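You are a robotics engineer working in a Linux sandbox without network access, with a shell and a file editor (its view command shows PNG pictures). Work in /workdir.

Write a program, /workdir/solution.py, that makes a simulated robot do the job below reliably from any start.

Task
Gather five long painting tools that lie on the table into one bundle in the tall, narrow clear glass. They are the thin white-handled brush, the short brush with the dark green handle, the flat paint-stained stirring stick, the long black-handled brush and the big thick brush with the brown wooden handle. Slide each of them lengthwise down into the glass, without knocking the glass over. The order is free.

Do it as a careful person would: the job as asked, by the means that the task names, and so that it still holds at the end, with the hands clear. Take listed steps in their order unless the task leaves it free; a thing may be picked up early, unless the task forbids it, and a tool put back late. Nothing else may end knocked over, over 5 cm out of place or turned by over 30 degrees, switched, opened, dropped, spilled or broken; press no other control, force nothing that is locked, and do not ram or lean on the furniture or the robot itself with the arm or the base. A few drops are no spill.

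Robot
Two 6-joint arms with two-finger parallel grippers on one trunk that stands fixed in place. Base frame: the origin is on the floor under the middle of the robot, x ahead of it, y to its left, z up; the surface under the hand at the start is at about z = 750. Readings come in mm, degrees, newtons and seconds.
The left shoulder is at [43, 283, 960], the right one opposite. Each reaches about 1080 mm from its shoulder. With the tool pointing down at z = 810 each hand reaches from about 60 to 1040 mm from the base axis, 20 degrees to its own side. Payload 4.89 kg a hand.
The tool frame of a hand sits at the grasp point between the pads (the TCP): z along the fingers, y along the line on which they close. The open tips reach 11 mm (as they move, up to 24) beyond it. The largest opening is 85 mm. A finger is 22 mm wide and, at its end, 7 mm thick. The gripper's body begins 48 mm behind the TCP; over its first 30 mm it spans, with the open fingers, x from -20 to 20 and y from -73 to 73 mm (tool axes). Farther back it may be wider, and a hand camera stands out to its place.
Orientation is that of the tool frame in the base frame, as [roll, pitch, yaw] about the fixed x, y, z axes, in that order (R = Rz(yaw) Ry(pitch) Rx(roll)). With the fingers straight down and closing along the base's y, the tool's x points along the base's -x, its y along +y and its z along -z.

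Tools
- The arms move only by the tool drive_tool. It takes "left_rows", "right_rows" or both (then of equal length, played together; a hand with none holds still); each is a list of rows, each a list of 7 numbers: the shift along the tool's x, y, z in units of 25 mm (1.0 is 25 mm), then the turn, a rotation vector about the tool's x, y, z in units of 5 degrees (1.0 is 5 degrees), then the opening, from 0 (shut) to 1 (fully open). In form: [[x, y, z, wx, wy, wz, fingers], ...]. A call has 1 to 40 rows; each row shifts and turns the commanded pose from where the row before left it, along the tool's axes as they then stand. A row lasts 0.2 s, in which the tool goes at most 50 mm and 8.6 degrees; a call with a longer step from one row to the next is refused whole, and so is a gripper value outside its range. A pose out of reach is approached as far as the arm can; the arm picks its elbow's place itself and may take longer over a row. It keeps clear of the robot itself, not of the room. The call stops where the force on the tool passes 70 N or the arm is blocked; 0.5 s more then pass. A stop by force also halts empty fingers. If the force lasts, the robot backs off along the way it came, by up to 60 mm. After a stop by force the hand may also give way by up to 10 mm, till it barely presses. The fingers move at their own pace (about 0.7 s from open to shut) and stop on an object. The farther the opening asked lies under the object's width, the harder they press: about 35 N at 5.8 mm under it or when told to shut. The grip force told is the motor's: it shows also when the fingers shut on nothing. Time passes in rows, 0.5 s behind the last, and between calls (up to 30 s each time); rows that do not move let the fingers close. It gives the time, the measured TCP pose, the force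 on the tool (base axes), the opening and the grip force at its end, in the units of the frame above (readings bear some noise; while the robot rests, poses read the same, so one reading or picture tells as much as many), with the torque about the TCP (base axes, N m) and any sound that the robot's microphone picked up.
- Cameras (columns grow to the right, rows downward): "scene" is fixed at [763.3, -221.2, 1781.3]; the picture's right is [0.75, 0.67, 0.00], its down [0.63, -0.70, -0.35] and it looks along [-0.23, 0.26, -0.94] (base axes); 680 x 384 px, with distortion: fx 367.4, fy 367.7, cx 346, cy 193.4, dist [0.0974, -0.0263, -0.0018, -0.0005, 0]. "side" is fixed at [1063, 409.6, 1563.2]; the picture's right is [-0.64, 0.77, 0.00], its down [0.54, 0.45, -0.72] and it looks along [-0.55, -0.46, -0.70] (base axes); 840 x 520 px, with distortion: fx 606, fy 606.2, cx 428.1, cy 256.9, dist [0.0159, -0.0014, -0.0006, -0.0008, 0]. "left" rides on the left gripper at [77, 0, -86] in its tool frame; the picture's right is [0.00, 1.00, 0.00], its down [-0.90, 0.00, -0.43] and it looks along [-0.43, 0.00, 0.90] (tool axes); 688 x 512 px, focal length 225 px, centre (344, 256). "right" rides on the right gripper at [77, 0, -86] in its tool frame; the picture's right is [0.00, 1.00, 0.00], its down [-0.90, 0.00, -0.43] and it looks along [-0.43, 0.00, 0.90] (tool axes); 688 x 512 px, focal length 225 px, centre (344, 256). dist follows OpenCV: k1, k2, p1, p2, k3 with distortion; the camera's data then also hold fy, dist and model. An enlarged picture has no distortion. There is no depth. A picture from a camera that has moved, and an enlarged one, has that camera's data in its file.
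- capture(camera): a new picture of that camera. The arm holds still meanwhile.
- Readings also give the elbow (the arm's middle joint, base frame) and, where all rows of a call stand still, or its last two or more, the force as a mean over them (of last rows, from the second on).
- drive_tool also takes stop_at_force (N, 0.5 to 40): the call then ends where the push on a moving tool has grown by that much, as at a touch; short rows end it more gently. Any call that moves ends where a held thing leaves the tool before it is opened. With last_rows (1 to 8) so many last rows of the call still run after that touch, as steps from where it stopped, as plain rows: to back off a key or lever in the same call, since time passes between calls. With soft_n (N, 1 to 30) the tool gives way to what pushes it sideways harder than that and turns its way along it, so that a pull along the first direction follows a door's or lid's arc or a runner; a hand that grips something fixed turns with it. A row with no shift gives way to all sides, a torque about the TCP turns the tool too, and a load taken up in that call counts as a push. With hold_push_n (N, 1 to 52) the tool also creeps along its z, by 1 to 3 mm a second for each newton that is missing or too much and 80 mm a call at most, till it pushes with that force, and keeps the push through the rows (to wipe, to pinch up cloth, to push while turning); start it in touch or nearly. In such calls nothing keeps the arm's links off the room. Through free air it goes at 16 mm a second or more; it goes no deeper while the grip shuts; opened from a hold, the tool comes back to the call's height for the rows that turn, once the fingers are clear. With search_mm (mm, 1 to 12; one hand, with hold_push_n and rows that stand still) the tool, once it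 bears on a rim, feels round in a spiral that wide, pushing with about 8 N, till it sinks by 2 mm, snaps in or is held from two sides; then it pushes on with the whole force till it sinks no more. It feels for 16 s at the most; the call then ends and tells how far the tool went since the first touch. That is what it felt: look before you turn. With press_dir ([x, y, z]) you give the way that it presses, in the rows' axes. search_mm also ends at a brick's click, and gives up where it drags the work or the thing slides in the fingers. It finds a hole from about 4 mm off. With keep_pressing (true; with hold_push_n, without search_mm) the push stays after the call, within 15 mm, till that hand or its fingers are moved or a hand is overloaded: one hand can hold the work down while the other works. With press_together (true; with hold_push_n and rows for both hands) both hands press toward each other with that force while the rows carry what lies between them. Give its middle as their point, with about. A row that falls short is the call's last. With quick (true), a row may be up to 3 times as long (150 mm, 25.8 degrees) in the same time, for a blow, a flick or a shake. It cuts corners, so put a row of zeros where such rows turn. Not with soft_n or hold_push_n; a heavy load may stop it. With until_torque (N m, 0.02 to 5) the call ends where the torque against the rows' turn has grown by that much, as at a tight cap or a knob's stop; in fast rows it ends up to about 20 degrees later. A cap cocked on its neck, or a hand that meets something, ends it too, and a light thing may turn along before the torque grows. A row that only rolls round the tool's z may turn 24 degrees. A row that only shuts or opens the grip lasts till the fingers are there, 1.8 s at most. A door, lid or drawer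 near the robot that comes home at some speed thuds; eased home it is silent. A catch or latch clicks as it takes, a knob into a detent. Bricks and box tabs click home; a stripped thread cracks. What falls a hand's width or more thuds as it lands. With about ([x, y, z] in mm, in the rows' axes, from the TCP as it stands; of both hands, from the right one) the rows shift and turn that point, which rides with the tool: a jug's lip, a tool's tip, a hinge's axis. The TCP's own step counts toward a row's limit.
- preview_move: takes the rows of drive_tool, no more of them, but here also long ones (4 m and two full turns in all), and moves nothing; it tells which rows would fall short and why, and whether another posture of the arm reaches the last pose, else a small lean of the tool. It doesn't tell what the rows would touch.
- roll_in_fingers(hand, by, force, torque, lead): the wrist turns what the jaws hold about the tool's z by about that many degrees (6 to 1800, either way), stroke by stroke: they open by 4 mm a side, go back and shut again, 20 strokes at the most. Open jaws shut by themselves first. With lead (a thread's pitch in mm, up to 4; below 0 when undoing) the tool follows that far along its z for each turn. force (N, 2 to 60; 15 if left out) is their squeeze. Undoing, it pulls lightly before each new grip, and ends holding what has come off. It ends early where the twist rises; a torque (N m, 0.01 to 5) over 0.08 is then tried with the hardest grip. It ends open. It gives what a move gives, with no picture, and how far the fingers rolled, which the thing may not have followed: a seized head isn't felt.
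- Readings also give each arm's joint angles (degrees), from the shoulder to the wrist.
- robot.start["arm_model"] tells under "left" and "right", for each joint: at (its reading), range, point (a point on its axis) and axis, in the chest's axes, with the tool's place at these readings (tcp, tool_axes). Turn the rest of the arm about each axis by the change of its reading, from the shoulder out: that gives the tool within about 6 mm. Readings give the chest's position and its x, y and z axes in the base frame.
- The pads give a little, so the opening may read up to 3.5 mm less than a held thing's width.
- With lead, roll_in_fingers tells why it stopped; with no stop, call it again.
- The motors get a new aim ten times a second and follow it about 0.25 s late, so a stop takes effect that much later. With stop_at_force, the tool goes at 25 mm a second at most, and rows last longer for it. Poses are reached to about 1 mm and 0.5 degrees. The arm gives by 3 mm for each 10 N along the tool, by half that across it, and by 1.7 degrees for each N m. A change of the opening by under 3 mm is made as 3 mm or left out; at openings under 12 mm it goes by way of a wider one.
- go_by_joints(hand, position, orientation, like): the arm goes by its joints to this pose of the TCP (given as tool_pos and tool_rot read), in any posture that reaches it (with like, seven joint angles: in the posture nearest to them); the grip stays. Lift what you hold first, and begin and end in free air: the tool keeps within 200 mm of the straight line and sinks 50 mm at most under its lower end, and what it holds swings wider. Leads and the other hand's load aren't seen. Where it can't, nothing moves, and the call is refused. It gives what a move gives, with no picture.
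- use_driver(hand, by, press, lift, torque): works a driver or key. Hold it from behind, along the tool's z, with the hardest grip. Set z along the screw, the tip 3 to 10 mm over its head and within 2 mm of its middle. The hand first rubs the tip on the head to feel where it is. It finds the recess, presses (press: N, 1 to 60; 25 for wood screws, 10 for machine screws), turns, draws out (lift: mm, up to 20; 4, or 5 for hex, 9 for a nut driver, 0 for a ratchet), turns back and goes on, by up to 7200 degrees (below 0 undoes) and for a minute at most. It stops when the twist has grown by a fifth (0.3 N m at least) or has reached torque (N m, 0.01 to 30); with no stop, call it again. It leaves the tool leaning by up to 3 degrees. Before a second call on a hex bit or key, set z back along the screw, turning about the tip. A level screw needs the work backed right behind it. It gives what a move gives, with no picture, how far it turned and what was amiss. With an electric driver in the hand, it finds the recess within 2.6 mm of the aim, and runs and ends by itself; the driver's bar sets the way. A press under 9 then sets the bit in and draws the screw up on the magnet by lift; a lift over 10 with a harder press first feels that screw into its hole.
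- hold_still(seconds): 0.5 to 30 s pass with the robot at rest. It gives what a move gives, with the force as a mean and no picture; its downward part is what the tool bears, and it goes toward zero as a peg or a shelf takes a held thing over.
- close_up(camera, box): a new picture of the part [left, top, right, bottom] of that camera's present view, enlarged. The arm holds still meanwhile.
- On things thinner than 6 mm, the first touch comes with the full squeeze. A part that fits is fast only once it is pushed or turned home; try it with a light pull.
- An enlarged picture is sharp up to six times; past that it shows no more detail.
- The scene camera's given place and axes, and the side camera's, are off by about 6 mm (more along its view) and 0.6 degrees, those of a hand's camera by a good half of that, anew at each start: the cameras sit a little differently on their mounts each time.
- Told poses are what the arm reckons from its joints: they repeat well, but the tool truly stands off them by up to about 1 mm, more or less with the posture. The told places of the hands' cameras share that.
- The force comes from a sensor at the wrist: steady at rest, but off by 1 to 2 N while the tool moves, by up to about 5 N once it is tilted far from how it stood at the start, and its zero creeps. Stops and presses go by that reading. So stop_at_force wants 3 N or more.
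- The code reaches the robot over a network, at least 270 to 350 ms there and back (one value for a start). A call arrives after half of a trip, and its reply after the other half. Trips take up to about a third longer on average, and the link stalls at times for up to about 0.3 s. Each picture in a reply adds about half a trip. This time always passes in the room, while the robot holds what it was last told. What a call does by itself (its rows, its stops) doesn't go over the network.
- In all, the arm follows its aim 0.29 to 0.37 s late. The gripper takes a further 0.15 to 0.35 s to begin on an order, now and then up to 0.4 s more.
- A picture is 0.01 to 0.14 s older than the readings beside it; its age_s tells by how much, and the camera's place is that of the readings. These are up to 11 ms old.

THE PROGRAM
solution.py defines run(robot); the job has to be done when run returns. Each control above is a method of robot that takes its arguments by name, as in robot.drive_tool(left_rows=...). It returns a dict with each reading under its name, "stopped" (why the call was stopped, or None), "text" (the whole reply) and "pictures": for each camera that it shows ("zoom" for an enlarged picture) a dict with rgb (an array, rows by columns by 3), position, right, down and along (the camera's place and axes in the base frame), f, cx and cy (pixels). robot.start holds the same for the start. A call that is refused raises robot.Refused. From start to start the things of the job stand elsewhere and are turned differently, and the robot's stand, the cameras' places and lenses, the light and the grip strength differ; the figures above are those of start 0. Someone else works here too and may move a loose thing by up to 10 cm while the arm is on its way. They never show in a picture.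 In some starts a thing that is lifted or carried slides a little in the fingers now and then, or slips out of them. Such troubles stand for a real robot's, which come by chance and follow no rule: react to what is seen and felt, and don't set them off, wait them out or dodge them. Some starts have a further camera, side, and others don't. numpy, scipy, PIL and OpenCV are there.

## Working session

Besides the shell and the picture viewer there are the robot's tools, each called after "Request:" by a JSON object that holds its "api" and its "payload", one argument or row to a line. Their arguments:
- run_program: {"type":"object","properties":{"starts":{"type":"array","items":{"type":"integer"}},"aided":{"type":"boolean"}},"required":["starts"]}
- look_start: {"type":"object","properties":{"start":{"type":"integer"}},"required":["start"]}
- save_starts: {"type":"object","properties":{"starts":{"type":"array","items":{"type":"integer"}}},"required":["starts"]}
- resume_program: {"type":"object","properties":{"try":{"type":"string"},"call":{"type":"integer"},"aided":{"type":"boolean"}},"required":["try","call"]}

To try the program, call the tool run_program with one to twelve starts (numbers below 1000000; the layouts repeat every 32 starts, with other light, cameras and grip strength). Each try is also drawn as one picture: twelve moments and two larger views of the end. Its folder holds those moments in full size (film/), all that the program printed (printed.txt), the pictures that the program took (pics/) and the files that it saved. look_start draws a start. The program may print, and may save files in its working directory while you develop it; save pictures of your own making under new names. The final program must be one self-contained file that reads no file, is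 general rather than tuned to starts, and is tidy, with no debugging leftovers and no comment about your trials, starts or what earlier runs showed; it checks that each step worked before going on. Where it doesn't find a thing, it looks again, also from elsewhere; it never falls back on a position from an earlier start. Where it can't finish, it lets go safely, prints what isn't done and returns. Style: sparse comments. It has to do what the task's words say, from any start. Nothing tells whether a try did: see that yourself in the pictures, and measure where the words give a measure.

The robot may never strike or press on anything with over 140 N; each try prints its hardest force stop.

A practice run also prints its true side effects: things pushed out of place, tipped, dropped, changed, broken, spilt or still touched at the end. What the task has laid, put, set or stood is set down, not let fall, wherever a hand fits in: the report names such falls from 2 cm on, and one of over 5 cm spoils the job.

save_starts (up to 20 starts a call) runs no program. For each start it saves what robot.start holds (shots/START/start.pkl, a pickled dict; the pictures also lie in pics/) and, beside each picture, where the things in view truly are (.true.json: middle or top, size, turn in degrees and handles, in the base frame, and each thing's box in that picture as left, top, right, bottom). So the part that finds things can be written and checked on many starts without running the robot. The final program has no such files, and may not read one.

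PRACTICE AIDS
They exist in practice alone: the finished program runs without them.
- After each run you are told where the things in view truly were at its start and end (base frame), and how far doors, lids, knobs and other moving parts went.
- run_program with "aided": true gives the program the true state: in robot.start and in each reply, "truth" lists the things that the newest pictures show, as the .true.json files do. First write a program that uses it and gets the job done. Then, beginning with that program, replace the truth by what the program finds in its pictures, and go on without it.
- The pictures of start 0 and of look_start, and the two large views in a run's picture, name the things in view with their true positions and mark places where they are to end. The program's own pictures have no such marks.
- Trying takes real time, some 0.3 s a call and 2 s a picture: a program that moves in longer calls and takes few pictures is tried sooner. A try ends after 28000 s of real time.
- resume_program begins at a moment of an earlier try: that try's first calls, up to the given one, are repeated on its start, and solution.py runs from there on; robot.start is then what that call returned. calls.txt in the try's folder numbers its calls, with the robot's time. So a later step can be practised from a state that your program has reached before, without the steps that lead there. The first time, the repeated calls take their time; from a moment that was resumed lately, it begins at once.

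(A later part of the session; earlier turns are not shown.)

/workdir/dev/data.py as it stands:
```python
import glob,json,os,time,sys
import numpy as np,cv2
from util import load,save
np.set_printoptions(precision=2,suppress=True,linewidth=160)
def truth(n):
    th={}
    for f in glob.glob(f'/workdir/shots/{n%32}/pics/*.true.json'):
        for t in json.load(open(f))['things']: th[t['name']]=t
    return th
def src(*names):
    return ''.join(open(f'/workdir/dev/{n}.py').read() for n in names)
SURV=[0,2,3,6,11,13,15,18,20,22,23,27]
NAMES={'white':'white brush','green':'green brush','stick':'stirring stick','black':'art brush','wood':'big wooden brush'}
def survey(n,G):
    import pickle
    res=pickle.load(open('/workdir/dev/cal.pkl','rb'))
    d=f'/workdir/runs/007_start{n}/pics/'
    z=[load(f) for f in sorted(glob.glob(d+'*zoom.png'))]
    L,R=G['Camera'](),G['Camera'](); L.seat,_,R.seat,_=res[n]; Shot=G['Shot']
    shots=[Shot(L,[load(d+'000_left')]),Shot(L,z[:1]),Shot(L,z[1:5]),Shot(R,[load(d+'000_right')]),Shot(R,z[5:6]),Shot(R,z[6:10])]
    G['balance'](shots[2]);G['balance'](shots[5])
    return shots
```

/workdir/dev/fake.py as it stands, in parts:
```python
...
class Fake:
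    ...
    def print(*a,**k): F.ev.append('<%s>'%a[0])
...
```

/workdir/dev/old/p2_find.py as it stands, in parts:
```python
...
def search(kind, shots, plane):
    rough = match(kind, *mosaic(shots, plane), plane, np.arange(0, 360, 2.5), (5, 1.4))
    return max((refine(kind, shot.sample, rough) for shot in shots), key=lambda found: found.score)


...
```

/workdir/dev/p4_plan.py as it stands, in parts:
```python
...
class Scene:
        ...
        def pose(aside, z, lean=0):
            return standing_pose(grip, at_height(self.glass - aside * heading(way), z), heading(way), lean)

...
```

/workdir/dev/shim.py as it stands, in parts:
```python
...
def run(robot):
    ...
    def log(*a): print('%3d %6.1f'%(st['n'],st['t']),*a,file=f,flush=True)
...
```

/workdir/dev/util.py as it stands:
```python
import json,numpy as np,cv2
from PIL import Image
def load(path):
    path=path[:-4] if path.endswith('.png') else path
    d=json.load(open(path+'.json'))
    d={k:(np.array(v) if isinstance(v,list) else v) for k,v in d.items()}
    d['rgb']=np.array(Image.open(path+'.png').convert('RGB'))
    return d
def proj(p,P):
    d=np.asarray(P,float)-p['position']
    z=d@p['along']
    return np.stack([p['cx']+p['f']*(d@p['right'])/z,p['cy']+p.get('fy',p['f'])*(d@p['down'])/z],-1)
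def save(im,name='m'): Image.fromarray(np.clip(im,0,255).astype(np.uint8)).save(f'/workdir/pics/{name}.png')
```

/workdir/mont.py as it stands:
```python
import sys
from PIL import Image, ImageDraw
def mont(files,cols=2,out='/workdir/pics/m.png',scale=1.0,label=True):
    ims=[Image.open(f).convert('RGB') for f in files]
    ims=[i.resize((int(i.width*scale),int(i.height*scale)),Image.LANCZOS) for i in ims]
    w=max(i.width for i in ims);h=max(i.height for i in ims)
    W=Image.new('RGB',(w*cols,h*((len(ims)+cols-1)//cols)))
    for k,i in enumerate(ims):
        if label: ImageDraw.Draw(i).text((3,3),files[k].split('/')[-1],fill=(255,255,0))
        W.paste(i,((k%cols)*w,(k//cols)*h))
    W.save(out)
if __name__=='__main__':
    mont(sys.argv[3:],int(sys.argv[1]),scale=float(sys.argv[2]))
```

```bash
cd /workdir/runs; cat /tmp/noisy1.txt; echo; grep -n "TROUBLE" 010_start55/log.txt | head -3; awk '/plan black/{f=1} f' 010_start55/log.txt | head -40 | cut -c1-260
```

```text
100 OK t407 pics61 zmax1225 cpu29 gre:r f37 slip sti <Trying again: the stirring stick lies beside the glass.> sti:l f13 whi:r f10 bla:r f10 big:r f10
101 OK t325 pics47 zmax1219 cpu34 gre:r f43 sti:r f19 whi:r f10 bla:l f10 big:l f10
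102 OK t328 pics47 zmax1280 cpu33 gre:r f37 sti:r f16 whi:r f10 bla:r f10 big:l f10
103 OK t358 pics47 zmax1218 cpu49 gre:r f37 sti:r f16 whi:r f10 bla:r f10 big:l f10
104 OK t310 pics47 zmax1201 cpu35 gre:r f37 sti:r f19 whi:r f10 bla:r f10 big:r f10
105 OK t380 pics58 zmax1254 cpu35 gre:r f37 sti:r f19 whi:r f10 bla:r f10 slip big big:r f10
106 OK t360 pics58 zmax1256 cpu37 slip gre gre:r f37 sti:r f19 whi:r f10 bla:r f10 big:r f10
107 OK t333 pics51 zmax1203 cpu36 gre:r f37 sti:r f19 moved bla whi:r f10 moved bla bla:r f10 big:r f10
108 OK t322 pics47 zmax1257 cpu24 gre:r f37 sti:l f19 whi:r f10 bla:r f10 big:r f10
110 OK t323 pics47 zmax1218 cpu39 gre:r f37 sti:r f19 whi:r f10 bla:r f10 big:r f10
109 FAIL t263 pics44 zmax1266 cpu49 gre:r f43 sti:r f19 whi:r f10 bla:r f10 moved big <Not done: big wooden brush.>
111 OK t348 pics47 zmax1285 cpu38 gre:r f43 sti:l f19 whi:r f10 bla:r f10 big:r f10
112 OK t459 pics76 zmax1364 cpu48 gre:r f37 slip sti <Trying again: the stirring stick lies beside the glass.> slip sti <Trying again: the stirring stick lies beside the glass.> sti:l f16 whi:r f10 bla:l f10 big:l f10
113 TIMEOUT
114 TIMEOUT
115 OK t342 pics47 zmax1181 cpu38 moved gre gre:l f37 sti:l f19 whi:r f10 bla:r f10 big:r f10
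116 OK t531 pics96 zmax1279 cpu57 gre:r f43 moved sti slip sti <Trying again: the stirring stick lies beside the glass.> moved whi sti:r f19 whi:r f10 slip bla bla:r f10 moved big slip big big:r f10
117 OK t425 pics64 zmax1279 cpu49 gre:r f37 slip sti <Trying again: the stirring stick lies beside the glass.> sti:l f16 whi:r f10 bla:r f10 big:r f10
118 OK t453 pics73 zmax1173 cpu47 gre:r f37 sti:l f19 slip whi <Trying again: the white brush lies beside the glass.> whi:l f10 slip bla bla:l f10 big:l f10
119 OK t416 pics47 zmax1279 cpu71 gre:r f37 sti:l f16 whi:r f10 bla:r f10 big:r f10
120 OK t364 pics51 zmax1195 cpu60 gre:r f43 sti:l f19 whi:r f10 moved bla bla:l f10 big:l f10
122 OK t345 pics51 zmax1257 cpu43 gre:r f37 sti:r f19 whi:r f10 moved bla bla:l f10 big:l f10
121 OK t566 pics90 zmax1280 cpu80 gre:r f43 slip sti <Trying again: the stirring stick lies beside the glass.> moved whi sti:l f19 slip whi whi:l f10 bla:l f10 slip big big:r f10
124 OK t323 pics47 zmax1293 cpu38 gre:r f37 sti:l f19 whi:r f10 bla:r f10 big:r f10
123 OK t461 pics72 zmax1330 cpu58 slip gre <Trying again: the green brush lies beside the glass.> gre:l f37 sti:l f19 whi:r f10 bla:r f10 slip big big:l f10
126 OK t313 pics47 zmax1273 cpu81 moved gre gre:r f37 sti:r f13 whi:r f10 bla:r f10 big:r f10
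125 OK t444 pics72 zmax1218 cpu127 slip gre slip gre <Trying again: the green brush lies beside the glass.> gre:l f37 sti:l f16 whi:r f10 bla:l f10 big:l f10
127 OK t514 pics84 zmax1320 cpu57 gre:r f37 sti:r f19 whi:r f10 bla:l f10 slip big slip big slip big <Trying again: the big wooden brush lies beside the glass.> big:l f10
129 OK t337 pics47 zmax1183 cpu39 gre:r f37 sti:l f19 whi:r f10 bla:r f10 big:r f10
128 OK t498 pics83 zmax1267 cpu57 slip gre <Trying again: the green brush lies beside the glass.> slip gre gre:l f37 sti:l f19 whi:r f10 bla:r f10 slip big big:r f10
131 OK t470 pics72 zmax1325 cpu56 gre:r f37 slip sti sti:l f16 whi:r f10 bla:r f10 slip big <Trying again: the big wooden brush lies beside the glass.> big:r f10
130 OK t614 pics101 zmax1208 cpu80 moved gre gre:r f37 slip sti <Trying again: the stirring stick lies beside the glass.> sti:l f19 whi:r f10 bla:l f10 slip big moved big <Trying again: the big wooden brush lies beside the glass.> slip big slip big big:l f19

192:102  309.1 TROUBLE the left arm found no free way
210:112  347.3 TROUBLE the left arm found no free way
214:113  351.0 TROUBLE the left arm found no free way
 90  276.4 plan black brush cost 6.6 ('right', 175, 30, -1, -1) None
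 91  287.1     drive l 38 [538.8, 102.5, 1183.9] w 25.8 F [-2.7, -2.5, -0.9]  
 92  290.6     drive r 11 [245.3, 280.4, 1060.8] w 18.6 F [0.6, -0.1, 0.3]  
 93  290.6     close_up {'camera': 'left', 'box': [159, 8, 446, 222]}
 93  290.6 find_rim [590.4 258.5 900. ]
 94  293.9     drive r 7 [244.8, 280.4, 880.6] w 18.6 F [0.7, -0.1, 0.4]  
 95  293.9     close_up {'camera': 'left', 'box': [162, 8, 448, 221]}
 95  293.9 find_rim [590.4 258.5 900. ]
 96  293.9     close_up {'camera': 'right', 'box': [194, 95, 445, 282]}
 96  293.9 look_again black brush 0.66 c=[277.5 341.3 755. ] az -122.8 el 0.0 d [-4.3  5.4  0. ]
 97  297.6     drive r 4 [243.3, 284.3, 796.4] w 18.6 F [1.1, -0.1, 1.3]  
 98  301.5     drive r 13 [243.4, 284.3, 778.7] w 18.6 F [0.8, 0.0, 1.0] stopped in row 13 (right hand): the force on the tool changed by as much as was asked; the commanded pose now lies on the row's line, as far along as the tool got ["stopped in row 13 (rig
 98  301.5 drive NOT ARRIVED [-2.6  0.3  2.4]
 99  302.7     drive r 1 [243.4, 284.3, 778.6] w 18.6 F [0.7, 0.2, 3.1]  
100  305.4     drive r 5 [242.7, 283.8, 777.7] w 7.2 F [0.5, -0.3, 1.4]  
100  305.4       TRUE art brush [276.0, 340.0, 755.0] yaw -124.0 tilt 1 [749.0, 761.0]
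101  307.1     drive r 3 [242.7, 283.7, 797.2] w 7.2 F [0.6, -0.1, -0.1]  
101  307.1       TRUE art brush [276.0, 340.0, 775.0] yaw -124.0 tilt 1 [769.0, 780.0]
102  309.1     drive r 5 [243.3, 283.4, 880.0] w 7.2 F [0.9, 0.2, -0.1]  
102  309.1       TRUE art brush [276.0, 340.0, 857.0] yaw -124.0 tilt 1 [852.0, 862.0]
102  309.1 TROUBLE the left arm found no free way
103  319.6     drive r 5 [244.1, 283.4, 1027.9] w 7.2 F [0.5, -0.4, 0.3]  
103  319.6       TRUE art brush [277.0, 340.0, 1005.0] yaw -124.0 tilt 1 [1000.0, 1010.0]
104  322.0     drive r 6 [245.4, 279.1, 879.2] w 7.2 F [0.9, -0.2, 0.6]  
104  322.0       TRUE art brush [279.0, 335.0, 857.0] yaw -125.0 tilt 1 [851.0, 862.0]
105  323.9     drive r 4 [245.6, 279.4, 793.9] w 7.2 F [0.9, 0.1, 0.7]  
105  323.9       TRUE art brush [279.0, 335.0, 771.0] yaw -125.0 tilt 1 [766.0, 777.0]
106  327.5     drive r 13 [246.0, 279.4, 777.5] w 7.2 F [0.4, -0.2, 3.6]  
106  327.5       TRUE art brush [280.0, 335.0, 755.0] yaw -125.0 tilt 1 [749.0, 761.0]
107  328.8     drive r 1 [246.0, 279.4, 777.4] w 7.2 F [0.1, -0.7, 4.9]  
108  331.8     drive r 6 [245.6, 279.4, 778.5] w 18.6 F [-0.1, 0.6, 3.2]  
108  331.8       TRUE art brush [280.0, 335.0, 755.0] yaw -125.0 tilt 0 [750.0, 760.0]
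109  334.2     drive r 6 [246.0, 279.4, 879.1] w 19.4 F [0.8, -0.3, -0.2]  
110  336.2     drive r 5 [246.1, 279.3, 1002.6] w 19.4 F [0.6, -0.3, -0.2]  
110  336.2 plan black brush cost 7.5 ('right', 162, 10, -1, -1) None
111  346.1     drive l 40 [242.6, 79.4, 1361.6] w 25.8 F [-3.1, -2.7, -0.4]  ["left hand out of reach, approached as far as the arm can: row 29 (row 29: the arm would meet the robot's body; short by 6.0 mm and 0.0 degrees)"]
112  347.3     drive l 5 [242.8, 79.2, 1361.6] w 25.8 F [-3.0, -2.8, -0.4]  ["left hand out of reach, approached as far as the arm can: row 1 (row 1: the arm would meet the robot's body; short by 13.0 mm and 2.0 degrees)"]
112  347.3 drive NOT ARRIVED [ 165.8 -138.4   44.4]
112  347.3 TROUBLE the left arm found no free way
112  347.3 plan black brush cost 9.8 ('right', 150, 20, -1, -1) None
```

```bash
cd /workdir/runs; tail -48 010_start59/log.txt | cut -c1-200; for n in 33 36; do echo == $n; grep -B14 -A6 "TROUBLE" 010_start$n/log.txt | cut -c1-220; done
```

```text
128  359.8     drive l 5 [814.6, 50.4, 774.3] w 13.5 F [0.4, 0.4, 2.2]  
129  361.4     drive l 3 [814.5, 50.3, 793.5] w 13.5 F [0.0, 0.7, -0.2]  
129  361.4       TRUE big wooden brush [800.0, 59.0, 775.0] yaw -31.0 tilt 0 [769.0, 781.0]
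130  363.4     drive l 5 [815.4, 51.0, 876.3] w 13.2 F [0.1, 0.0, -0.1]  
130  363.4       TRUE big wooden brush [801.0, 60.0, 858.0] yaw -31.0 tilt 0 [852.0, 864.0]
131  369.3     drive r 23 [874.8, -292.0, 1198.7] w 19.7 F [-0.1, -1.8, -0.6]  
132  379.3     drive l 40 [854.0, 276.7, 1230.9] w 13.2 F [-0.8, -2.1, -2.5]  
132  379.3       TRUE big wooden brush [856.0, 282.0, 1206.0] yaw -5.0 tilt 51 [1109.0, 1304.0]
133  382.9     drive l 13 [830.4, -73.8, 1182.0] w 13.2 F [-1.5, -3.2, -3.5]  
133  382.9       TRUE big wooden brush [849.0, -73.0, 1165.0] yaw 75.0 tilt 90 [1041.0, 1289.0]
134  382.9     close_up {'camera': 'right', 'box': [232, 16, 591, 283]}
134  382.9 find_rim [861.8 -70.1 900. ]
134  382.9 find_raised HELD big wooden brush 0.47 c=[ 848.4  -73.2 1164.8] az 15.5 el 88.8 dfoot [-2.9 -0.1 -0.7] dang 1.1
135  390.3     drive l 7 [829.6, -72.4, 1063.4] w 13.2 F [-1.4, -3.6, -3.4]  
135  390.3       TRUE big wooden brush [848.0, -72.0, 1047.0] yaw 147.0 tilt 91 [923.0, 1170.0]
136  390.3     close_up {'camera': 'right', 'box': [225, 21, 483, 213]}
136  390.3 find_rim [861.8 -70.4 900. ]
136  390.3 find_raised HELD big wooden brush 0.37 c=[ 847.7  -71.9 1045.6] az 115.7 el 89.4 dfoot [ 1.2  0.  -0.8] dang -0.6
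137  395.3     drive l 5 [829.7, -72.5, 1014.3] w 13.2 F [-1.8, -3.4, -3.3]  
137  395.3       TRUE big wooden brush [848.0, -72.0, 997.0] yaw 126.0 tilt 90 [874.0, 1121.0]
138  395.3     close_up {'camera': 'right', 'box': [209, 21, 463, 210]}
138  395.3 find_rim [861.8 -70.7 900. ]
138  395.3 find_raised HELD big wooden brush 0.33 c=[847.5 -72.  996.9] az 158.7 el 88.9 dfoot [2.4 0.1 0.5] dang -1.2
138  395.3 line_up way 2 foot [843.3 -71.2 795. ]
139  401.9     drive l 21 [852.8, -73.2, 940.0] w 13.2 F [-1.0, -3.0, -2.9]  
139  401.9       TRUE green brush [866.0, -81.0, 822.0] yaw -6.0 tilt 72 [764.0, 881.0]
139  401.9       TRUE big wooden brush [867.0, -73.0, 920.0] yaw 3.0 tilt 79 [797.0, 1042.0]
140  404.5     drive l 6 [852.8, -73.1, 940.0] w 28.9 F [-1.3, -3.3, -2.7]  
140  404.5       TRUE white brush [873.0, -76.0, 850.0] yaw -7.0 tilt 78 [764.0, 937.0]
140  404.5       TRUE green brush [868.0, -80.0, 823.0] yaw -2.0 tilt 72 [764.0, 881.0]
140  404.5       TRUE big wooden brush [876.0, -85.0, 884.0] yaw -11.0 tilt 76 [763.0, 1005.0]
141  406.5     drive l 5 [794.0, -75.2, 951.7] w 28.9 F [-0.9, -3.3, -3.4]  
142  408.5     drive l 5 [794.1, -74.1, 1074.7] w 28.9 F [-0.8, -3.5, -3.5]  
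143  408.5     close_up {'camera': 'right', 'box': [183, 21, 438, 210]}
143  408.5 find_rim [861.4 -69.8 900. ]
143  408.5 find_raised STANDING big wooden brush 0.38 c=[876.4 -73.6 874.2] az -14.3 el 73.1 dfoot [-19.8   5.   -8. ] dang -16.9
144  418.7     drive r 33 [712.0, 97.8, 1198.6] w 19.7 F [0.1, -1.1, 1.8]  
145  418.7     close_up {'camera': 'right', 'box': [237, 0, 562, 241]}
145  418.7 find_rim [861.9 -73.5 900. ]
145  418.7 find_raised STANDING big wooden brush 0.31 c=[861.3 -74.5 908.5] az 58.7 el 86.0 dfoot [-5.1 -8.4 21.3] dang 4.0
146  426.6     drive r 26 [775.9, -135.7, 1212.2] w 19.7 F [-0.8, -1.8, 0.3]  
147  426.6     close_up {'camera': 'right', 'box': [102, 0, 551, 333]}
147  426.6 find_rim None
147  426.6 TROUBLE the glass is not to be seen
147  426.6 TROUBLE the glass is not seen standing
148  434.2     drive l 26 [489.7, 470.0, 1205.2] w 28.9 F [0.3, 0.2, 0.2]  
149  438.1     drive r 14 [491.0, -471.8, 1204.3] w 19.7 F [-0.5, -0.7, 0.6]  
149  438.1 cpu 112
== 33
 47  142.3 look_again stirring stick 0.54 c=[740.5 129.6 753. ] az -140.6 el -0.0 d [ 4.6 -1.   0. ]
 48  145.5     drive l 4 [693.6, 90.4, 790.5] w 26.5 F [1.6, 0.1, 0.8]  
 49  149.0     drive l 13 [694.1, 90.3, 775.2] w 26.5 F [1.3, 0.0, 1.0] stopped in row 13 (left hand): the force on the tool changed by as much as was asked; the commanded pose now lies on the row's line, as far along as
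 49  149.0 drive NOT ARRIVED [ 0.3 -0.9  2.2]
 50  150.1     drive l 1 [694.2, 90.3, 775.2] w 26.5 F [1.2, -0.2, 2.8]  
 51  152.9     drive l 5 [694.3, 90.8, 775.6] w 11.9 F [1.4, -0.1, 5.9]  
 51  152.9       TRUE stirring stick [739.0, 129.0, 752.0] yaw 40.0 tilt 0 [750.0, 754.0]
 52  154.4     drive l 3 [694.1, 90.6, 794.1] w 11.9 F [1.9, 0.3, -0.1]  
 52  154.4       TRUE stirring stick [739.0, 129.0, 770.0] yaw 40.0 tilt 0 [768.0, 773.0]
 53  156.3     drive l 5 [694.1, 90.9, 875.9] w 11.9 F [1.8, -0.1, -0.3]  
 53  156.3       TRUE stirring stick [739.0, 129.0, 852.0] yaw 40.0 tilt 0 [850.0, 854.0]
 54  164.4     drive r 16 [571.2, 17.1, 1213.1] w 18.1 F [0.9, -0.8, 0.9]  
 55  170.3     drive l 40 [609.7, 396.4, 1121.5] w 0.0 F [0.4, -0.5, -0.3] stopped in row 17 (left hand): the held thing left the tool; the commanded pose is now the measured one ['heard: thud, thud', 'stopped in row 17 
 55  170.3       TRUE stirring stick [583.0, 420.0, 752.0] yaw 141.0 tilt 0 [750.0, 754.0]
 55  170.3 TROUBLE the stirring stick slipped out of the fingers
 56  172.4     drive l 4 [609.8, 396.2, 1121.5] w 15.9 F [0.8, -0.6, -0.1]  
 57  179.0     drive l 28 [590.4, 276.7, 1213.9] w 15.9 F [0.1, 0.3, 0.1]  
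 58  185.4     drive r 27 [589.2, -137.9, 1213.8] w 18.1 F [0.5, -0.2, 0.5]  
 59  185.4     close_up {'camera': 'left', 'box': [117, 0, 346, 170]}
 60  185.4     close_up {'camera': 'left', 'box': [117, 110, 346, 280]}
 61  185.4     close_up {'camera': 'left', 'box': [342, 0, 571, 170]}
== 36
 48  150.4     drive l 18 [772.6, 346.2, 875.9] w 26.5 F [0.5, -1.5, -0.3]  
 49  150.4     close_up {'camera': 'right', 'box': [240, 4, 472, 176]}
 49  150.4 find_rim [737.3 114.9 900. ]
 50  150.4     close_up {'camera': 'left', 'box': [221, 93, 471, 279]}
 50  150.4 look_again stirring stick 0.54 c=[728.2 306.5 753. ] az 44.1 el 0.0 d [0.  1.3 0. ]
 51  153.7     drive l 4 [772.2, 347.3, 791.5] w 26.5 F [-0.2, -1.2, -0.5]  
 52  157.2     drive l 13 [772.6, 347.0, 775.6] w 26.5 F [0.4, -0.8, 0.6] stopped in row 13 (left hand): the force on the tool changed by as much as was asked; the commanded pose now lies on the row's line, as far along 
 52  157.2 drive NOT ARRIVED [ 1.  -1.6  2.6]
 53  158.4     drive l 1 [772.6, 346.9, 775.5] w 26.5 F [-0.1, -0.9, 2.2]  
 54  160.7     drive l 5 [772.7, 347.1, 775.9] w 11.9 F [-0.4, -1.5, 4.4]  
 55  162.3     drive l 3 [772.2, 347.2, 794.3] w 11.9 F [0.3, -1.4, -0.4]  
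 55  162.3       TRUE stirring stick [730.0, 305.0, 771.0] yaw -136.0 tilt 0 [768.0, 773.0]
 56  163.9     drive l 5 [771.7, 346.9, 875.6] w 0.0 F [-0.2, -1.1, -0.5] stopped in row 5 (left hand): the held thing left the tool; the commanded pose is now the measured one ['stopped in row 5 (left hand): the held th
 56  163.9       TRUE stirring stick [734.0, 309.0, 752.0] yaw -136.0 tilt 0 [750.0, 754.0]
 56  163.9 TROUBLE the stirring stick slipped out of the fingers
 57  166.1     drive l 4 [771.7, 347.0, 875.9] w 16.0 F [0.2, -1.2, -0.4]  
 58  167.9     drive l 4 [771.9, 347.2, 959.8] w 16.0 F [0.0, -1.5, -1.3]  
 59  171.5     drive l 13 [590.3, 276.6, 1213.9] w 16.0 F [0.3, 0.0, -1.3]  
 60  177.6     drive r 25 [590.1, -137.5, 1212.8] w 18.0 F [0.1, 0.6, 0.3]  
 61  177.6     close_up {'camera': 'left', 'box': [117, 0, 346, 170]}
 62  177.6     close_up {'camera': 'left', 'box': [117, 110, 346, 280]}
--
 72  229.1     close_up {'camera': 'right', 'box': [237, 1, 472, 176]}
 72  229.1 find_rim [737.5 114.8 900. ]
 73  232.3     drive l 7 [688.4, 266.6, 875.5] w 25.8 F [0.2, -0.1, -0.3]  
 74  232.3     close_up {'camera': 'right', 'box': [238, 3, 471, 176]}
 74  232.3 find_rim [737.5 114.9 900. ]
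 75  232.3     close_up {'camera': 'left', 'box': [219, 92, 469, 279]}
 75  232.3 look_again stirring stick 0.53 c=[733.2 309.2 753. ] az -135.9 el -0.0 d [1.2 1.  0. ]
 76  235.5     drive l 4 [690.0, 267.6, 790.4] w 25.8 F [-0.5, -0.3, -0.2]  
 76  235.5       TRUE stirring stick [707.0, 366.0, 752.0] yaw -135.0 tilt 0 [750.0, 754.0]
 77  238.9     drive l 13 [690.5, 268.0, 775.3] w 25.8 F [-0.4, 0.4, -0.1] stopped in row 13 (left hand): the force on the tool changed by as much as was asked; the commanded pose now lies on the row's line, as far along
 77  238.9       TRUE stirring stick [695.0, 393.0, 752.0] yaw -135.0 tilt 0 [750.0, 754.0]
 77  238.9 drive NOT ARRIVED [0.7 0.9 2.3]
 78  240.1     drive l 1 [690.6, 268.0, 775.3] w 25.8 F [-0.6, 0.3, 2.0]  
 79  243.1     drive l 5 [690.0, 267.7, 775.4] w 0.0 F [-2.5, -0.4, 3.6]  
 79  243.1 TROUBLE the fingers missed the stirring stick
 80  245.7     drive l 4 [690.0, 267.8, 775.6] w 16.0 F [-0.9, -1.0, 0.3]  
 81  247.8     drive l 6 [690.6, 267.9, 959.8] w 16.0 F [-0.4, 0.0, -0.7]  
 82  256.9     drive l 40 [610.0, 276.5, 1186.5] w 16.0 F [0.2, -0.3, -0.9]  
 83  259.1     drive l 6 [591.1, 277.2, 1213.8] w 16.0 F [0.1, -0.3, -1.0]  
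 84  265.2     drive r 25 [590.0, -137.0, 1212.8] w 18.0 F [-0.1, 0.7, 0.4]  
 85  265.2     close_up {'camera': 'left', 'box': [117, 0, 346, 170]}
```

```bash
cd /workdir/runs; awk '/^111 /{f=1} f' 010_start55/log.txt | grep drive | cut -c1-330 | head -8;  awk '/^1[23][0-9] /{f=1} f' 010_start55/log.txt | grep "drive r" | cut -c1-330 | head -4; grep -h "out of reach" 010*/log.txt | grep -o "(row[^;]*;" | sed 's/row [0-9]*//' | sort | uniq -c
cat > /workdir/dev/stats.py <<'E'
import sys,re,glob,collections
import numpy as np
S=collections.defaultdict(list)
for d in sys.argv[1:]:
  for f in sorted(glob.glob(f'/workdir/runs/{d}*/log.txt')):
    first={}
    for l in open(f):
        m=re.search(r'(find_lying|look_again|HELD|STANDING) (green|stirring|white|black|big)[a-z ]* (\d\.\d\d)',l)
        if m: S[m[1],m[2]].append(float(m[3]))
for k in sorted(S):
    v=np.sort(S[k]); print(k,len(v),' '.join('%.2f'%x for x in v[:14]),'.. med %.2f max %.2f'%(np.median(v),v[-1]))
E
python /workdir/dev/stats.py 010; grep -h "HELD" 010*/log.txt | awk '{print $NF}' | sort -n | tr '\n' ' '; grep -h "TRUE tall" 010*/log.txt; grep -h "TRUE" 010*/log.txt | grep -v "brush\|stick\|glass" | head; grep -h "heard" 010*/log.txt | cut -c1-200
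```

```text
111  346.1     drive l 40 [242.6, 79.4, 1361.6] w 25.8 F [-3.1, -2.7, -0.4]  ["left hand out of reach, approached as far as the arm can: row 29 (row 29: the arm would meet the robot's body; short by 6.0 mm and 0.0 degrees)"]
112  347.3     drive l 5 [242.8, 79.2, 1361.6] w 25.8 F [-3.0, -2.8, -0.4]  ["left hand out of reach, approached as far as the arm can: row 1 (row 1: the arm would meet the robot's body; short by 13.0 mm and 2.0 degrees)"]
112  347.3 drive NOT ARRIVED [ 165.8 -138.4   44.4]
113  351.0     drive l 21 [189.2, 197.4, 1408.8] w 25.8 F [-3.2, -2.9, -0.5]  ["left hand out of reach, approached as far as the arm can: row 7 (row 7: the arm would meet the robot's body; short by 11.0 mm and 2.0 degrees)"]
113  351.0 drive NOT ARRIVED [112.2 -20.2  91.6]
114  356.6     drive l 16 [541.9, 109.0, 1183.8] w 25.8 F [-3.3, -2.5, -0.1]  
115  358.4     drive r 4 [238.9, 266.8, 1058.8] w 19.4 F [0.7, -0.1, 0.4]  
117  361.9     drive r 7 [237.5, 266.5, 879.1] w 19.4 F [1.0, -0.4, 0.7]  
120  365.5     drive r 4 [237.0, 268.7, 794.3] w 19.4 F [0.6, -0.2, 0.6]  
121  369.1     drive r 13 [236.8, 268.9, 778.6] w 18.6 F [0.6, 0.3, 1.3] stopped in row 13 (right hand): the force on the tool changed by as much as was asked; the commanded pose now lies on the row's line, as far along as the tool got ["stopped in row 13 (right hand): the force on the tool changed by as much as was asked; the c
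122  370.3     drive r 1 [236.8, 268.8, 778.5] w 18.6 F [0.9, 0.1, 3.3]  
123  373.0     drive r 5 [237.3, 268.3, 777.5] w 6.5 F [0.7, -0.5, 1.6]  
      6 (: the arm would meet the robot's body;
('HELD', 'big') 15 0.33 0.37 0.39 0.41 0.45 0.46 0.47 0.48 0.49 0.51 0.52 0.53 0.54 0.55 .. med 0.48 max 0.57
('HELD', 'black') 16 0.54 0.56 0.57 0.57 0.58 0.58 0.59 0.59 0.60 0.60 0.60 0.60 0.61 0.61 .. med 0.59 max 0.61
('HELD', 'green') 18 0.46 0.47 0.48 0.48 0.48 0.48 0.51 0.51 0.52 0.52 0.52 0.53 0.54 0.54 .. med 0.52 max 0.56
('HELD', 'stirring') 21 0.35 0.35 0.36 0.36 0.37 0.42 0.43 0.44 0.44 0.44 0.45 0.45 0.46 0.46 .. med 0.45 max 0.50
('HELD', 'white') 21 0.39 0.40 0.41 0.42 0.42 0.42 0.43 0.43 0.44 0.47 0.48 0.49 0.50 0.50 .. med 0.48 max 0.54
('STANDING', 'big') 11 0.28 0.31 0.32 0.33 0.35 0.36 0.38 0.39 0.40 0.40 0.42 .. med 0.36 max 0.42
('STANDING', 'black') 5 0.41 0.45 0.57 0.58 0.58 .. med 0.57 max 0.58
('STANDING', 'green') 9 0.18 0.27 0.29 0.29 0.30 0.32 0.32 0.33 0.34 .. med 0.30 max 0.34
('STANDING', 'stirring') 6 0.43 0.44 0.44 0.45 0.51 0.52 .. med 0.45 max 0.52
('STANDING', 'white') 6 0.43 0.45 0.48 0.49 0.51 0.51 .. med 0.48 max 0.51
('find_lying', 'big') 12 0.23 0.23 0.26 0.55 0.56 0.57 0.57 0.57 0.58 0.65 0.65 0.65 .. med 0.57 max 0.65
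('find_lying', 'black') 9 0.63 0.63 0.63 0.64 0.66 0.68 0.68 0.68 0.68 .. med 0.66 max 0.68
('find_lying', 'green') 6 0.54 0.54 0.54 0.55 0.55 0.55 .. med 0.55 max 0.55
('find_lying', 'stirring') 9 0.56 0.58 0.58 0.58 0.59 0.59 0.60 0.60 0.60 .. med 0.59 max 0.60
('find_lying', 'white') 9 0.72 0.72 0.72 0.73 0.73 0.73 0.74 0.74 0.74 .. med 0.73 max 0.74
('look_again', 'big') 5 0.41 0.45 0.46 0.47 0.54 .. med 0.46 max 0.54
('look_again', 'black') 9 0.56 0.58 0.58 0.58 0.60 0.63 0.64 0.65 0.66 .. med 0.60 max 0.66
('look_again', 'green') 6 0.39 0.40 0.41 0.48 0.48 0.50 .. med 0.44 max 0.50
('look_again', 'stirring') 9 0.50 0.51 0.51 0.53 0.53 0.53 0.53 0.54 0.54 .. med 0.53 max 0.54
('look_again', 'white') 6 0.68 0.68 0.69 0.70 0.71 0.71 .. med 0.69 max 0.71
-4.6 -2.0 -2.0 -2.0 -1.2 -1.2 -1.2 -1.2 -1.2 -1.1 -1.1 -1.1 -0.9 -0.9 -0.9 -0.8 -0.6 -0.6 -0.6 -0.6 -0.6 -0.6 -0.3 -0.3 -0.3 -0.3 -0.3 -0.3 -0.3 -0.3 -0.2 -0.0 -0.0 -0.0 -0.0 -0.0 -0.0 -0.0 -0.0 -0.0 -0.0 -0.0 -0.0 -0.0 -0.0 -0.0 -0.0 -0.0 -0.0 -0.0 -0.0 -0.0 -0.0 -0.0 -0.0 -0.0 -0.0 -0.0 -0.0 -0.0 -0.0 -0.0 -0.0 -0.0 -0.0 0.3 0.3 0.3 0.3 0.3 0.3 0.5 0.6 0.6 0.6 0.6 0.6 0.9 0.9 0.9 0.9 0.9 1.1 1.2 1.2 1.4 1.8 1.9 2.0 2.1 6.0   0    0.0       TRUE tall glass [514.0, 216.0, 825.0] yaw 167.0 tilt 0 [750.0, 900.0]
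  0    0.0       TRUE tall glass [737.0, 114.0, 825.0] yaw -179.0 tilt 0 [750.0, 900.0]
  0    0.0       TRUE tall glass [775.0, 206.0, 825.0] yaw -58.0 tilt 0 [750.0, 900.0]
  0    0.0       TRUE tall glass [504.0, 104.0, 825.0] yaw -22.0 tilt 0 [750.0, 900.0]
  0    0.0       TRUE tall glass [589.0, 257.0, 825.0] yaw -165.0 tilt 0 [750.0, 900.0]
  0    0.0       TRUE tall glass [862.0, -74.0, 825.0] yaw -26.0 tilt 0 [750.0, 900.0]
 55  170.3     drive l 40 [609.7, 396.4, 1121.5] w 0.0 F [0.4, -0.5, -0.3] stopped in row 17 (left hand): the held thing left the tool; the commanded pose is now the measured one ['heard: thud, thud',
```

View /workdir/runs/010_start55/film.png

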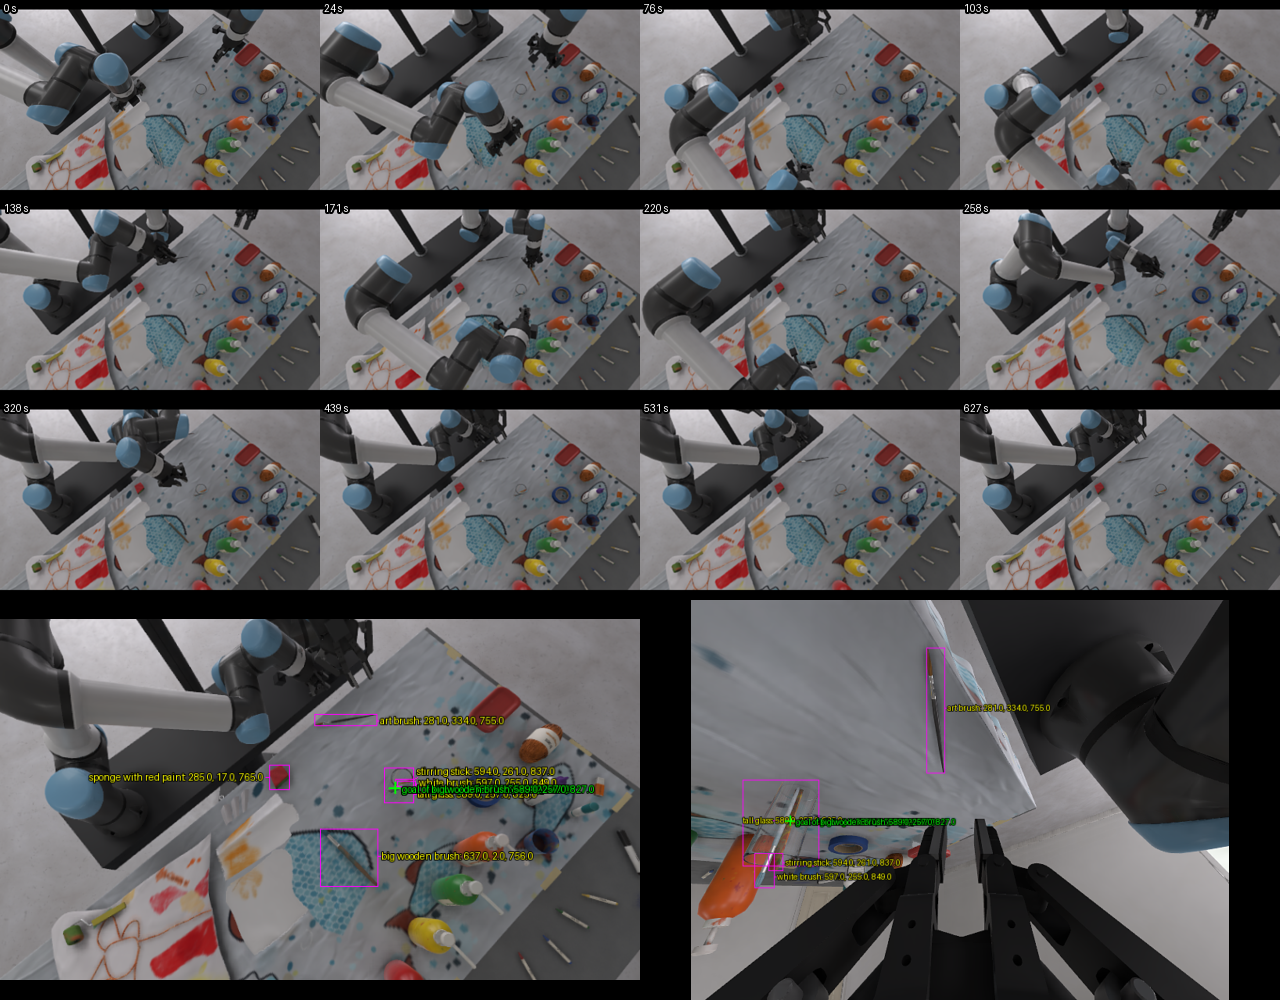

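```bash
cd /workdir; ls runs/010_start55/film; python - <<'E'
import json,glob
for n in range(32):
    r=[]
    for c in ('scene','side'):
        try: d=json.load(open(f'/workdir/shots/{n}/pics/000_{c}.json')); r.append([round(x) for x in d['position']])
        except Exception as e: r.append(None)
    print(n,r)
E
python mont.py 2 1.0 shots/0/pics/000_scene.png shots/0/pics/000_side.png shots/23/pics/000_scene.png shots/5/pics/000_scene.png; head -c 1500 runs/010_start55/calls.txt
```

```text
00_0s.png
01_24s.png
02_76s.png
03_103s.png
04_138s.png
05_171s.png
06_220s.png
07_258s.png
08_320s.png
09_439s.png
10_531s.png
11_627s.png
0 [[763, -221, 1781], [1063, 410, 1563]]
1 [[429, -16, 1908], [1054, -496, 1528]]
2 [[619, 28, 1906], [1362, -576, 1629]]
3 [[295, 21, 1915], [1198, 86, 1602]]
4 [[808, 298, 1795], [813, -474, 1622]]
5 [[733, 94, 1858], [788, 686, 1630]]
6 [[532, -75, 1936], [1026, 595, 1508]]
7 [[620, -68, 1848], [1305, 26, 1396]]
8 [[222, -130, 1895], [1093, -182, 1663]]
9 [[834, 208, 1845], [1473, 175, 1845]]
10 [[664, -8, 1884], [940, 660, 1453]]
11 [[625, -108, 1846], [1250, -586, 2312]]
12 [[704, 105, 1865], [1194, -189, 1564]]
13 [[850, -153, 1810], [742, 883, 1437]]
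14 [[299, 11, 1816], [755, 731, 1439]]
15 [[391, 94, 1858], [936, 523, 1695]]
16 [[883, -12, 1815], [812, -598, 1477]]
17 [[393, 78, 1858], [1041, -237, 1659]]
18 [[504, 55, 1890], [1058, -310, 1631]]
19 [[660, 70, 1846], [830, 843, 1865]]
20 [[906, -205, 1760], [588, 721, 1486]]
21 [[791, -180, 1820], [106, 711, 1440]]
22 [[521, 50, 1859], [1090, 284, 1669]]
23 [[570, -45, 1910], [1060, -412, 2017]]
24 [[536, 54, 1922], [1196, 4, 1621]]
25 [[792, -214, 1870], [1218, -442, 1441]]
26 [[674, -147, 1842], [608, -671, 1425]]
27 [[883, 254, 1843], [1117, 692, 1433]]
28 [[336, 150, 1834], [940, 828, 1429]]
29 [[256, 51, 1832], [887, 1102, 1765]]
30 [[850, 117, 1833], [1341, -77, 1451]]
31 [[880, 190, 1878], [1138, -386, 1559]]
1 3.5 s drive_tool
2 3.9 s close_up
3 8.4 s drive_tool
4 8.8 s close_up
5 13.6 s drive_tool
6 14.0 s close_up
7 18.6 s drive_tool
8 19.0 s close_up
9 24.4 s drive_tool
10 30.2 s drive_tool
11 30.6 s close_up
12 31.2 s close_up
13 31.9 s close_up
14 32.5 s close_up
15 33.1 s close_up
16 33.6 s close_up
17 34.2 s close_up
18 34.8 s close_up
19 70.4 s drive_tool
20 75.8 s drive_tool
21 76.3 s close_up
22 81.2 s drive_tool
23 81.8 s close_up
24 82.5 s close_up
25 84.6 s drive_tool
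26 88.0 s drive_tool
27 89.2 s drive_tool
28 92.1 s drive_tool
29 93.8 s drive_tool
30 95.9 s drive_tool
31 103.0 s drive_tool
32 111.0 s drive_tool
33 111.6 s close_up
34 114.8 s drive_tool
35 115.4 s close_up
36 119.5 s drive_tool
37 120.2 s close_up
38 125.9 s drive_tool
39 128.6 s drive_tool
40 130.6 s drive_tool
41 131.1 s close_up
42 137.6 s drive_tool
43 146.6 s drive_tool
44 147.2 s close_up
45 150.2 s drive_tool
46 150.8 s close_up
47 151.6 s close_up
48 153.7 s drive_tool
49 157.2 s drive_tool
50 158.5 s drive_tool
51 161.1 s drive_tool
52 162.7 s drive_tool
53 164.8 s drive_tool
54 171.0 s drive_tool
55 181.2 s drive_tool
56 184.8 s drive_tool
57 185.4 s close_up
58 188.6 s drive_tool
59 189.1 s close_up
60 193.3 s drive_tool
61 193.8 s close_up
62 200.8 s drive_tool
63 203.4 s drive_tool
64 205.7 s drive_tool
65 207.2 s drive_tool
66 207.7 s close_up
67 214.6 s drive_tool
68 220.3 s drive_tool
69 221.0 s close_up
70 224.2 s drive_tool
71 224.9 s close_up
72 225.6 s close_up
73 227.7 s drive_
```

View /workdir/pics/m.png

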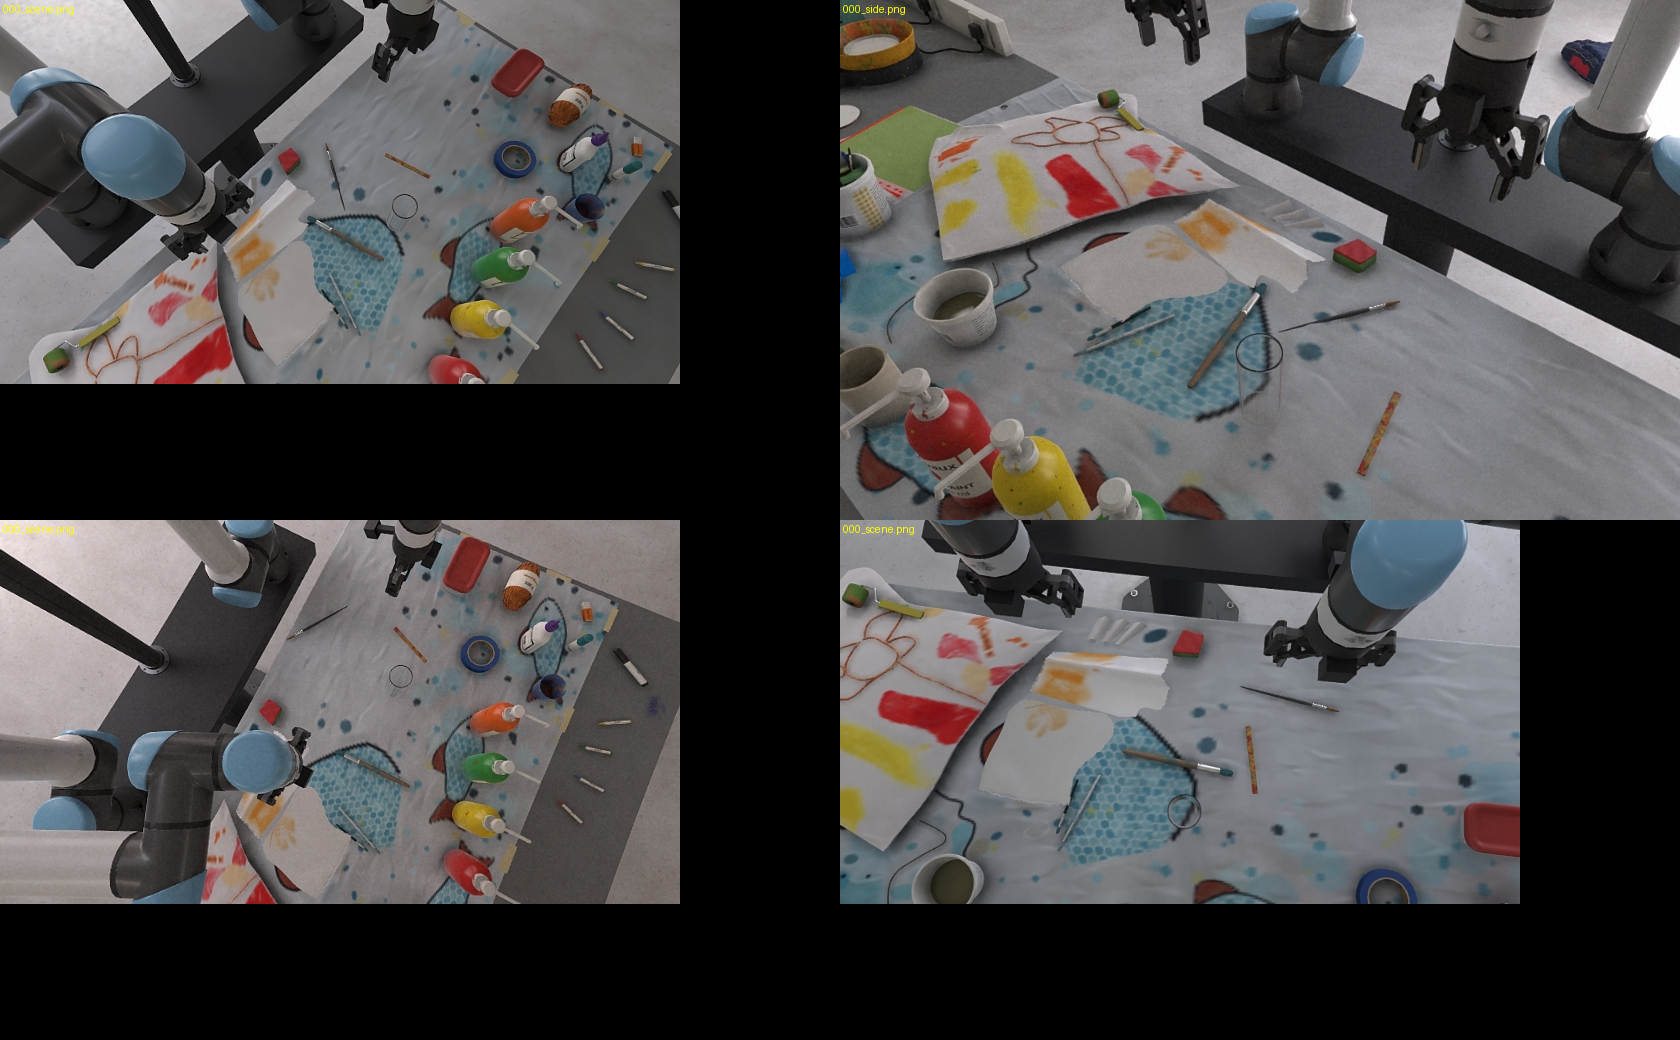

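```bash
cd /workdir/dev; cat > t.py <<'E'
from data import *
def ray(p,uv):
    K=np.array([[p['f'],0,p['cx']],[0,p.get('fy',p['f']),p['cy']],[0,0,1.]])
    x,y=cv2.undistortPoints(np.float32([[uv]]),K,np.array(p.get('dist',np.zeros(5))))[0,0]
    d=x*p['right']+y*p['down']+p['along']; return p['position'],d/np.linalg.norm(d)
def tri(R):
    A=sum(np.eye(3)-np.outer(d,d) for o,d in R); return np.linalg.solve(A,sum((np.eye(3)-np.outer(d,d))@o for o,d in R))
a,b,c=[load(f'/workdir/shots/{n}/pics/000_{k}') for n,k in((0,'scene'),(0,'side'),(23,'scene'))]
f=tri([ray(a,(185,75)),ray(b,(618,143)),ray(c,(155,140))]); print('mast foot',f)
def onz(p,uv,z): o,d=ray(p,uv); return o+d*(z-o[2])/d[2]
print('bar',onz(a,(363,14),f[2]),onz(a,(75,258),f[2]),onz(b,(362,102),f[2]),onz(c,(316,22),f[2]))
for z in (900,1200,1500,1700): print(z,proj(c,[f[0],f[1],z]),proj(a,[f[0],f[1],z]))
E
python t.py; cat > t2.py <<'E'
import fake
from fake import *
G=vars(fake); G['F']=F=Fake(23,False)
d0=F.drive_tool
def d(**k):
    r=d0(**k); L,R=F.arms.values(); print(list(k)[0][0],np.int32(L.pose.p),np.int32(L.q),np.int32(R.pose.p),np.int32(R.q)); return r
F.drive_tool=d
run(F)
E
OMP_NUM_THREADS=1 python t2.py | tail -45 | head -30; ls ../runs/010_start55/pics | tail -30 | tr '\n' ' '
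```

```text
mast foot [-88.46  -0.45 807.01]
bar [139.86 561.11 807.01] [ 127.24 -545.39  807.01] [ 163.01 -552.43  807.01] [169.85 545.33 807.01]
r [  75  215 1317] [106 -28  97  41 148  89] [ 263  310 1058] [ 61  29  69 109  80   5]
r [  75  215 1317] [106 -28  97  41 148  89] [263 310 878] [ 61  37  83 132  80   5]
r [  75  215 1317] [106 -28  97  41 148  89] [263 310 793] [ 61  44  86 141  80   5]
r [  75  215 1317] [106 -28  97  41 148  89] [263 310 778] [ 61  45  86 143  80   5]
r [  75  215 1317] [106 -28  97  41 148  89] [263 310 778] [ 61  45  86 143  80   5]
r [  75  215 1317] [106 -28  97  41 148  89] [263 310 777] [ 61  45  86 143  80   5]
r [  75  215 1317] [106 -28  97  41 148  89] [263 310 796] [ 61  44  86 141  80   5]
r [  75  215 1317] [106 -28  97  41 148  89] [263 310 878] [ 61  37  83 132  80   5]
r [  75  215 1317] [106 -28  97  41 148  89] [ 513 -440 1201] [-20  -7  88  81  89   0]
r [  75  215 1317] [106 -28  97  41 148  89] [ 490 -472 1204] [-25  -9  89  79  90   0]
l [ 445  196 1200] [  6   8  70  47  78 -15] [ 490 -472 1204] [-25  -9  89  79  90   0]
l [ 664  481 1185] [-33  22  60  50  51 -57] [ 490 -472 1204] [-25  -9  89  79  90   0]
r [ 664  481 1185] [-33  22  60  50  51 -57] [ 631  115 1273] [  45   27   73  164  133 -142]
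r [ 664  481 1185] [-33  22  60  50  51 -57] [ 549  252 1136] [  57   45   70  190  140 -167]
r [ 664  481 1185] [-33  22  60  50  51 -57] [ 549  252 1063] [  57   50   73  198  140 -167]
r [ 664  481 1185] [-33  22  60  50  51 -57] [ 549  252 1013] [  57   55   73  202  140 -167]
r [ 664  481 1185] [-33  22  60  50  51 -57] [568 254 919] [  55   58   74  193  135 -158]
r [ 664  481 1185] [-33  22  60  50  51 -57] [568 254 919] [  55   58   74  193  135 -158]
r [ 664  481 1185] [-33  22  60  50  51 -57] [512 248 939] [  59   53   81  193  138 -155]
r [ 664  481 1185] [-33  22  60  50  51 -57] [ 512  248 1048] [  59   43   80  182  138 -155]
l [ 554   67 1184] [ 38  22  64  72 133  27] [ 512  248 1048] [  59   43   80  182  138 -155]
l [ 541   22 1183] [ 43  24  62  71 137  29] [ 512  248 1048] [  59   43   80  182  138 -155]
l [ 409  300 1246] [-23 -49 124 117  62 -30] [ 512  248 1048] [  59   43   80  182  138 -155]
l [ 409  300 1231] [-23 -49 126 119  62 -30] [ 512  248 1048] [  59   43   80  182  138 -155]
r [ 409  300 1231] [-23 -49 126 119  62 -30] [ 508 -467 1200] [-22  -8  89  83  91  -4]
r [ 409  300 1231] [-23 -49 126 119  62 -30] [ 548  -10 1089] [  31   11   91  120  100 -150]
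r [ 409  300 1231] [-23 -49 126 119  62 -30] [567   0 876] [  31   27  104  149  100 -150]
r [ 409  300 1231] [-23 -49 126 119  62 -30] [567   0 791] [  31   36  106  160  100 -150]
r [ 409  300 1231] [-23 -49 126 119  62 -30] [567   0 776] [  31   38  107  162  100 -150]
r [ 409  300 1231] [-23 -49 126 119  62 -30] [567   0 776] [  31   38  107  162  100 -150]
107_zoom.json 107_zoom.png 110_zoom.json 110_zoom.png 116_zoom.json 116_zoom.png 120_zoom.json 120_zoom.png 122_zoom.json 122_zoom.png 123_zoom.json 123_zoom.png 146_zoom.json 146_zoom.png 148_zoom.json 148_zoom.png 149_zoom.json 149_zoom.png 171_zoom.json 171_zoom.png 173_zoom.json 173_zoom.png 174_zoom.json 174_zoom.png 196_zoom.json 196_zoom.png 198_zoom.json 198_zoom.png 199_zoom.json 199_zoom.png Traceback (most recent call last):
  File "/workdir/dev/t.py", line 12, in <module>
    for z in (900,1200,1500,1700): print(z,proj(c,[f[0],f[1],z]),proj(a,[f[0],f[1],z]))
                                           ^^^^
NameError: name 'proj' is not defined
```

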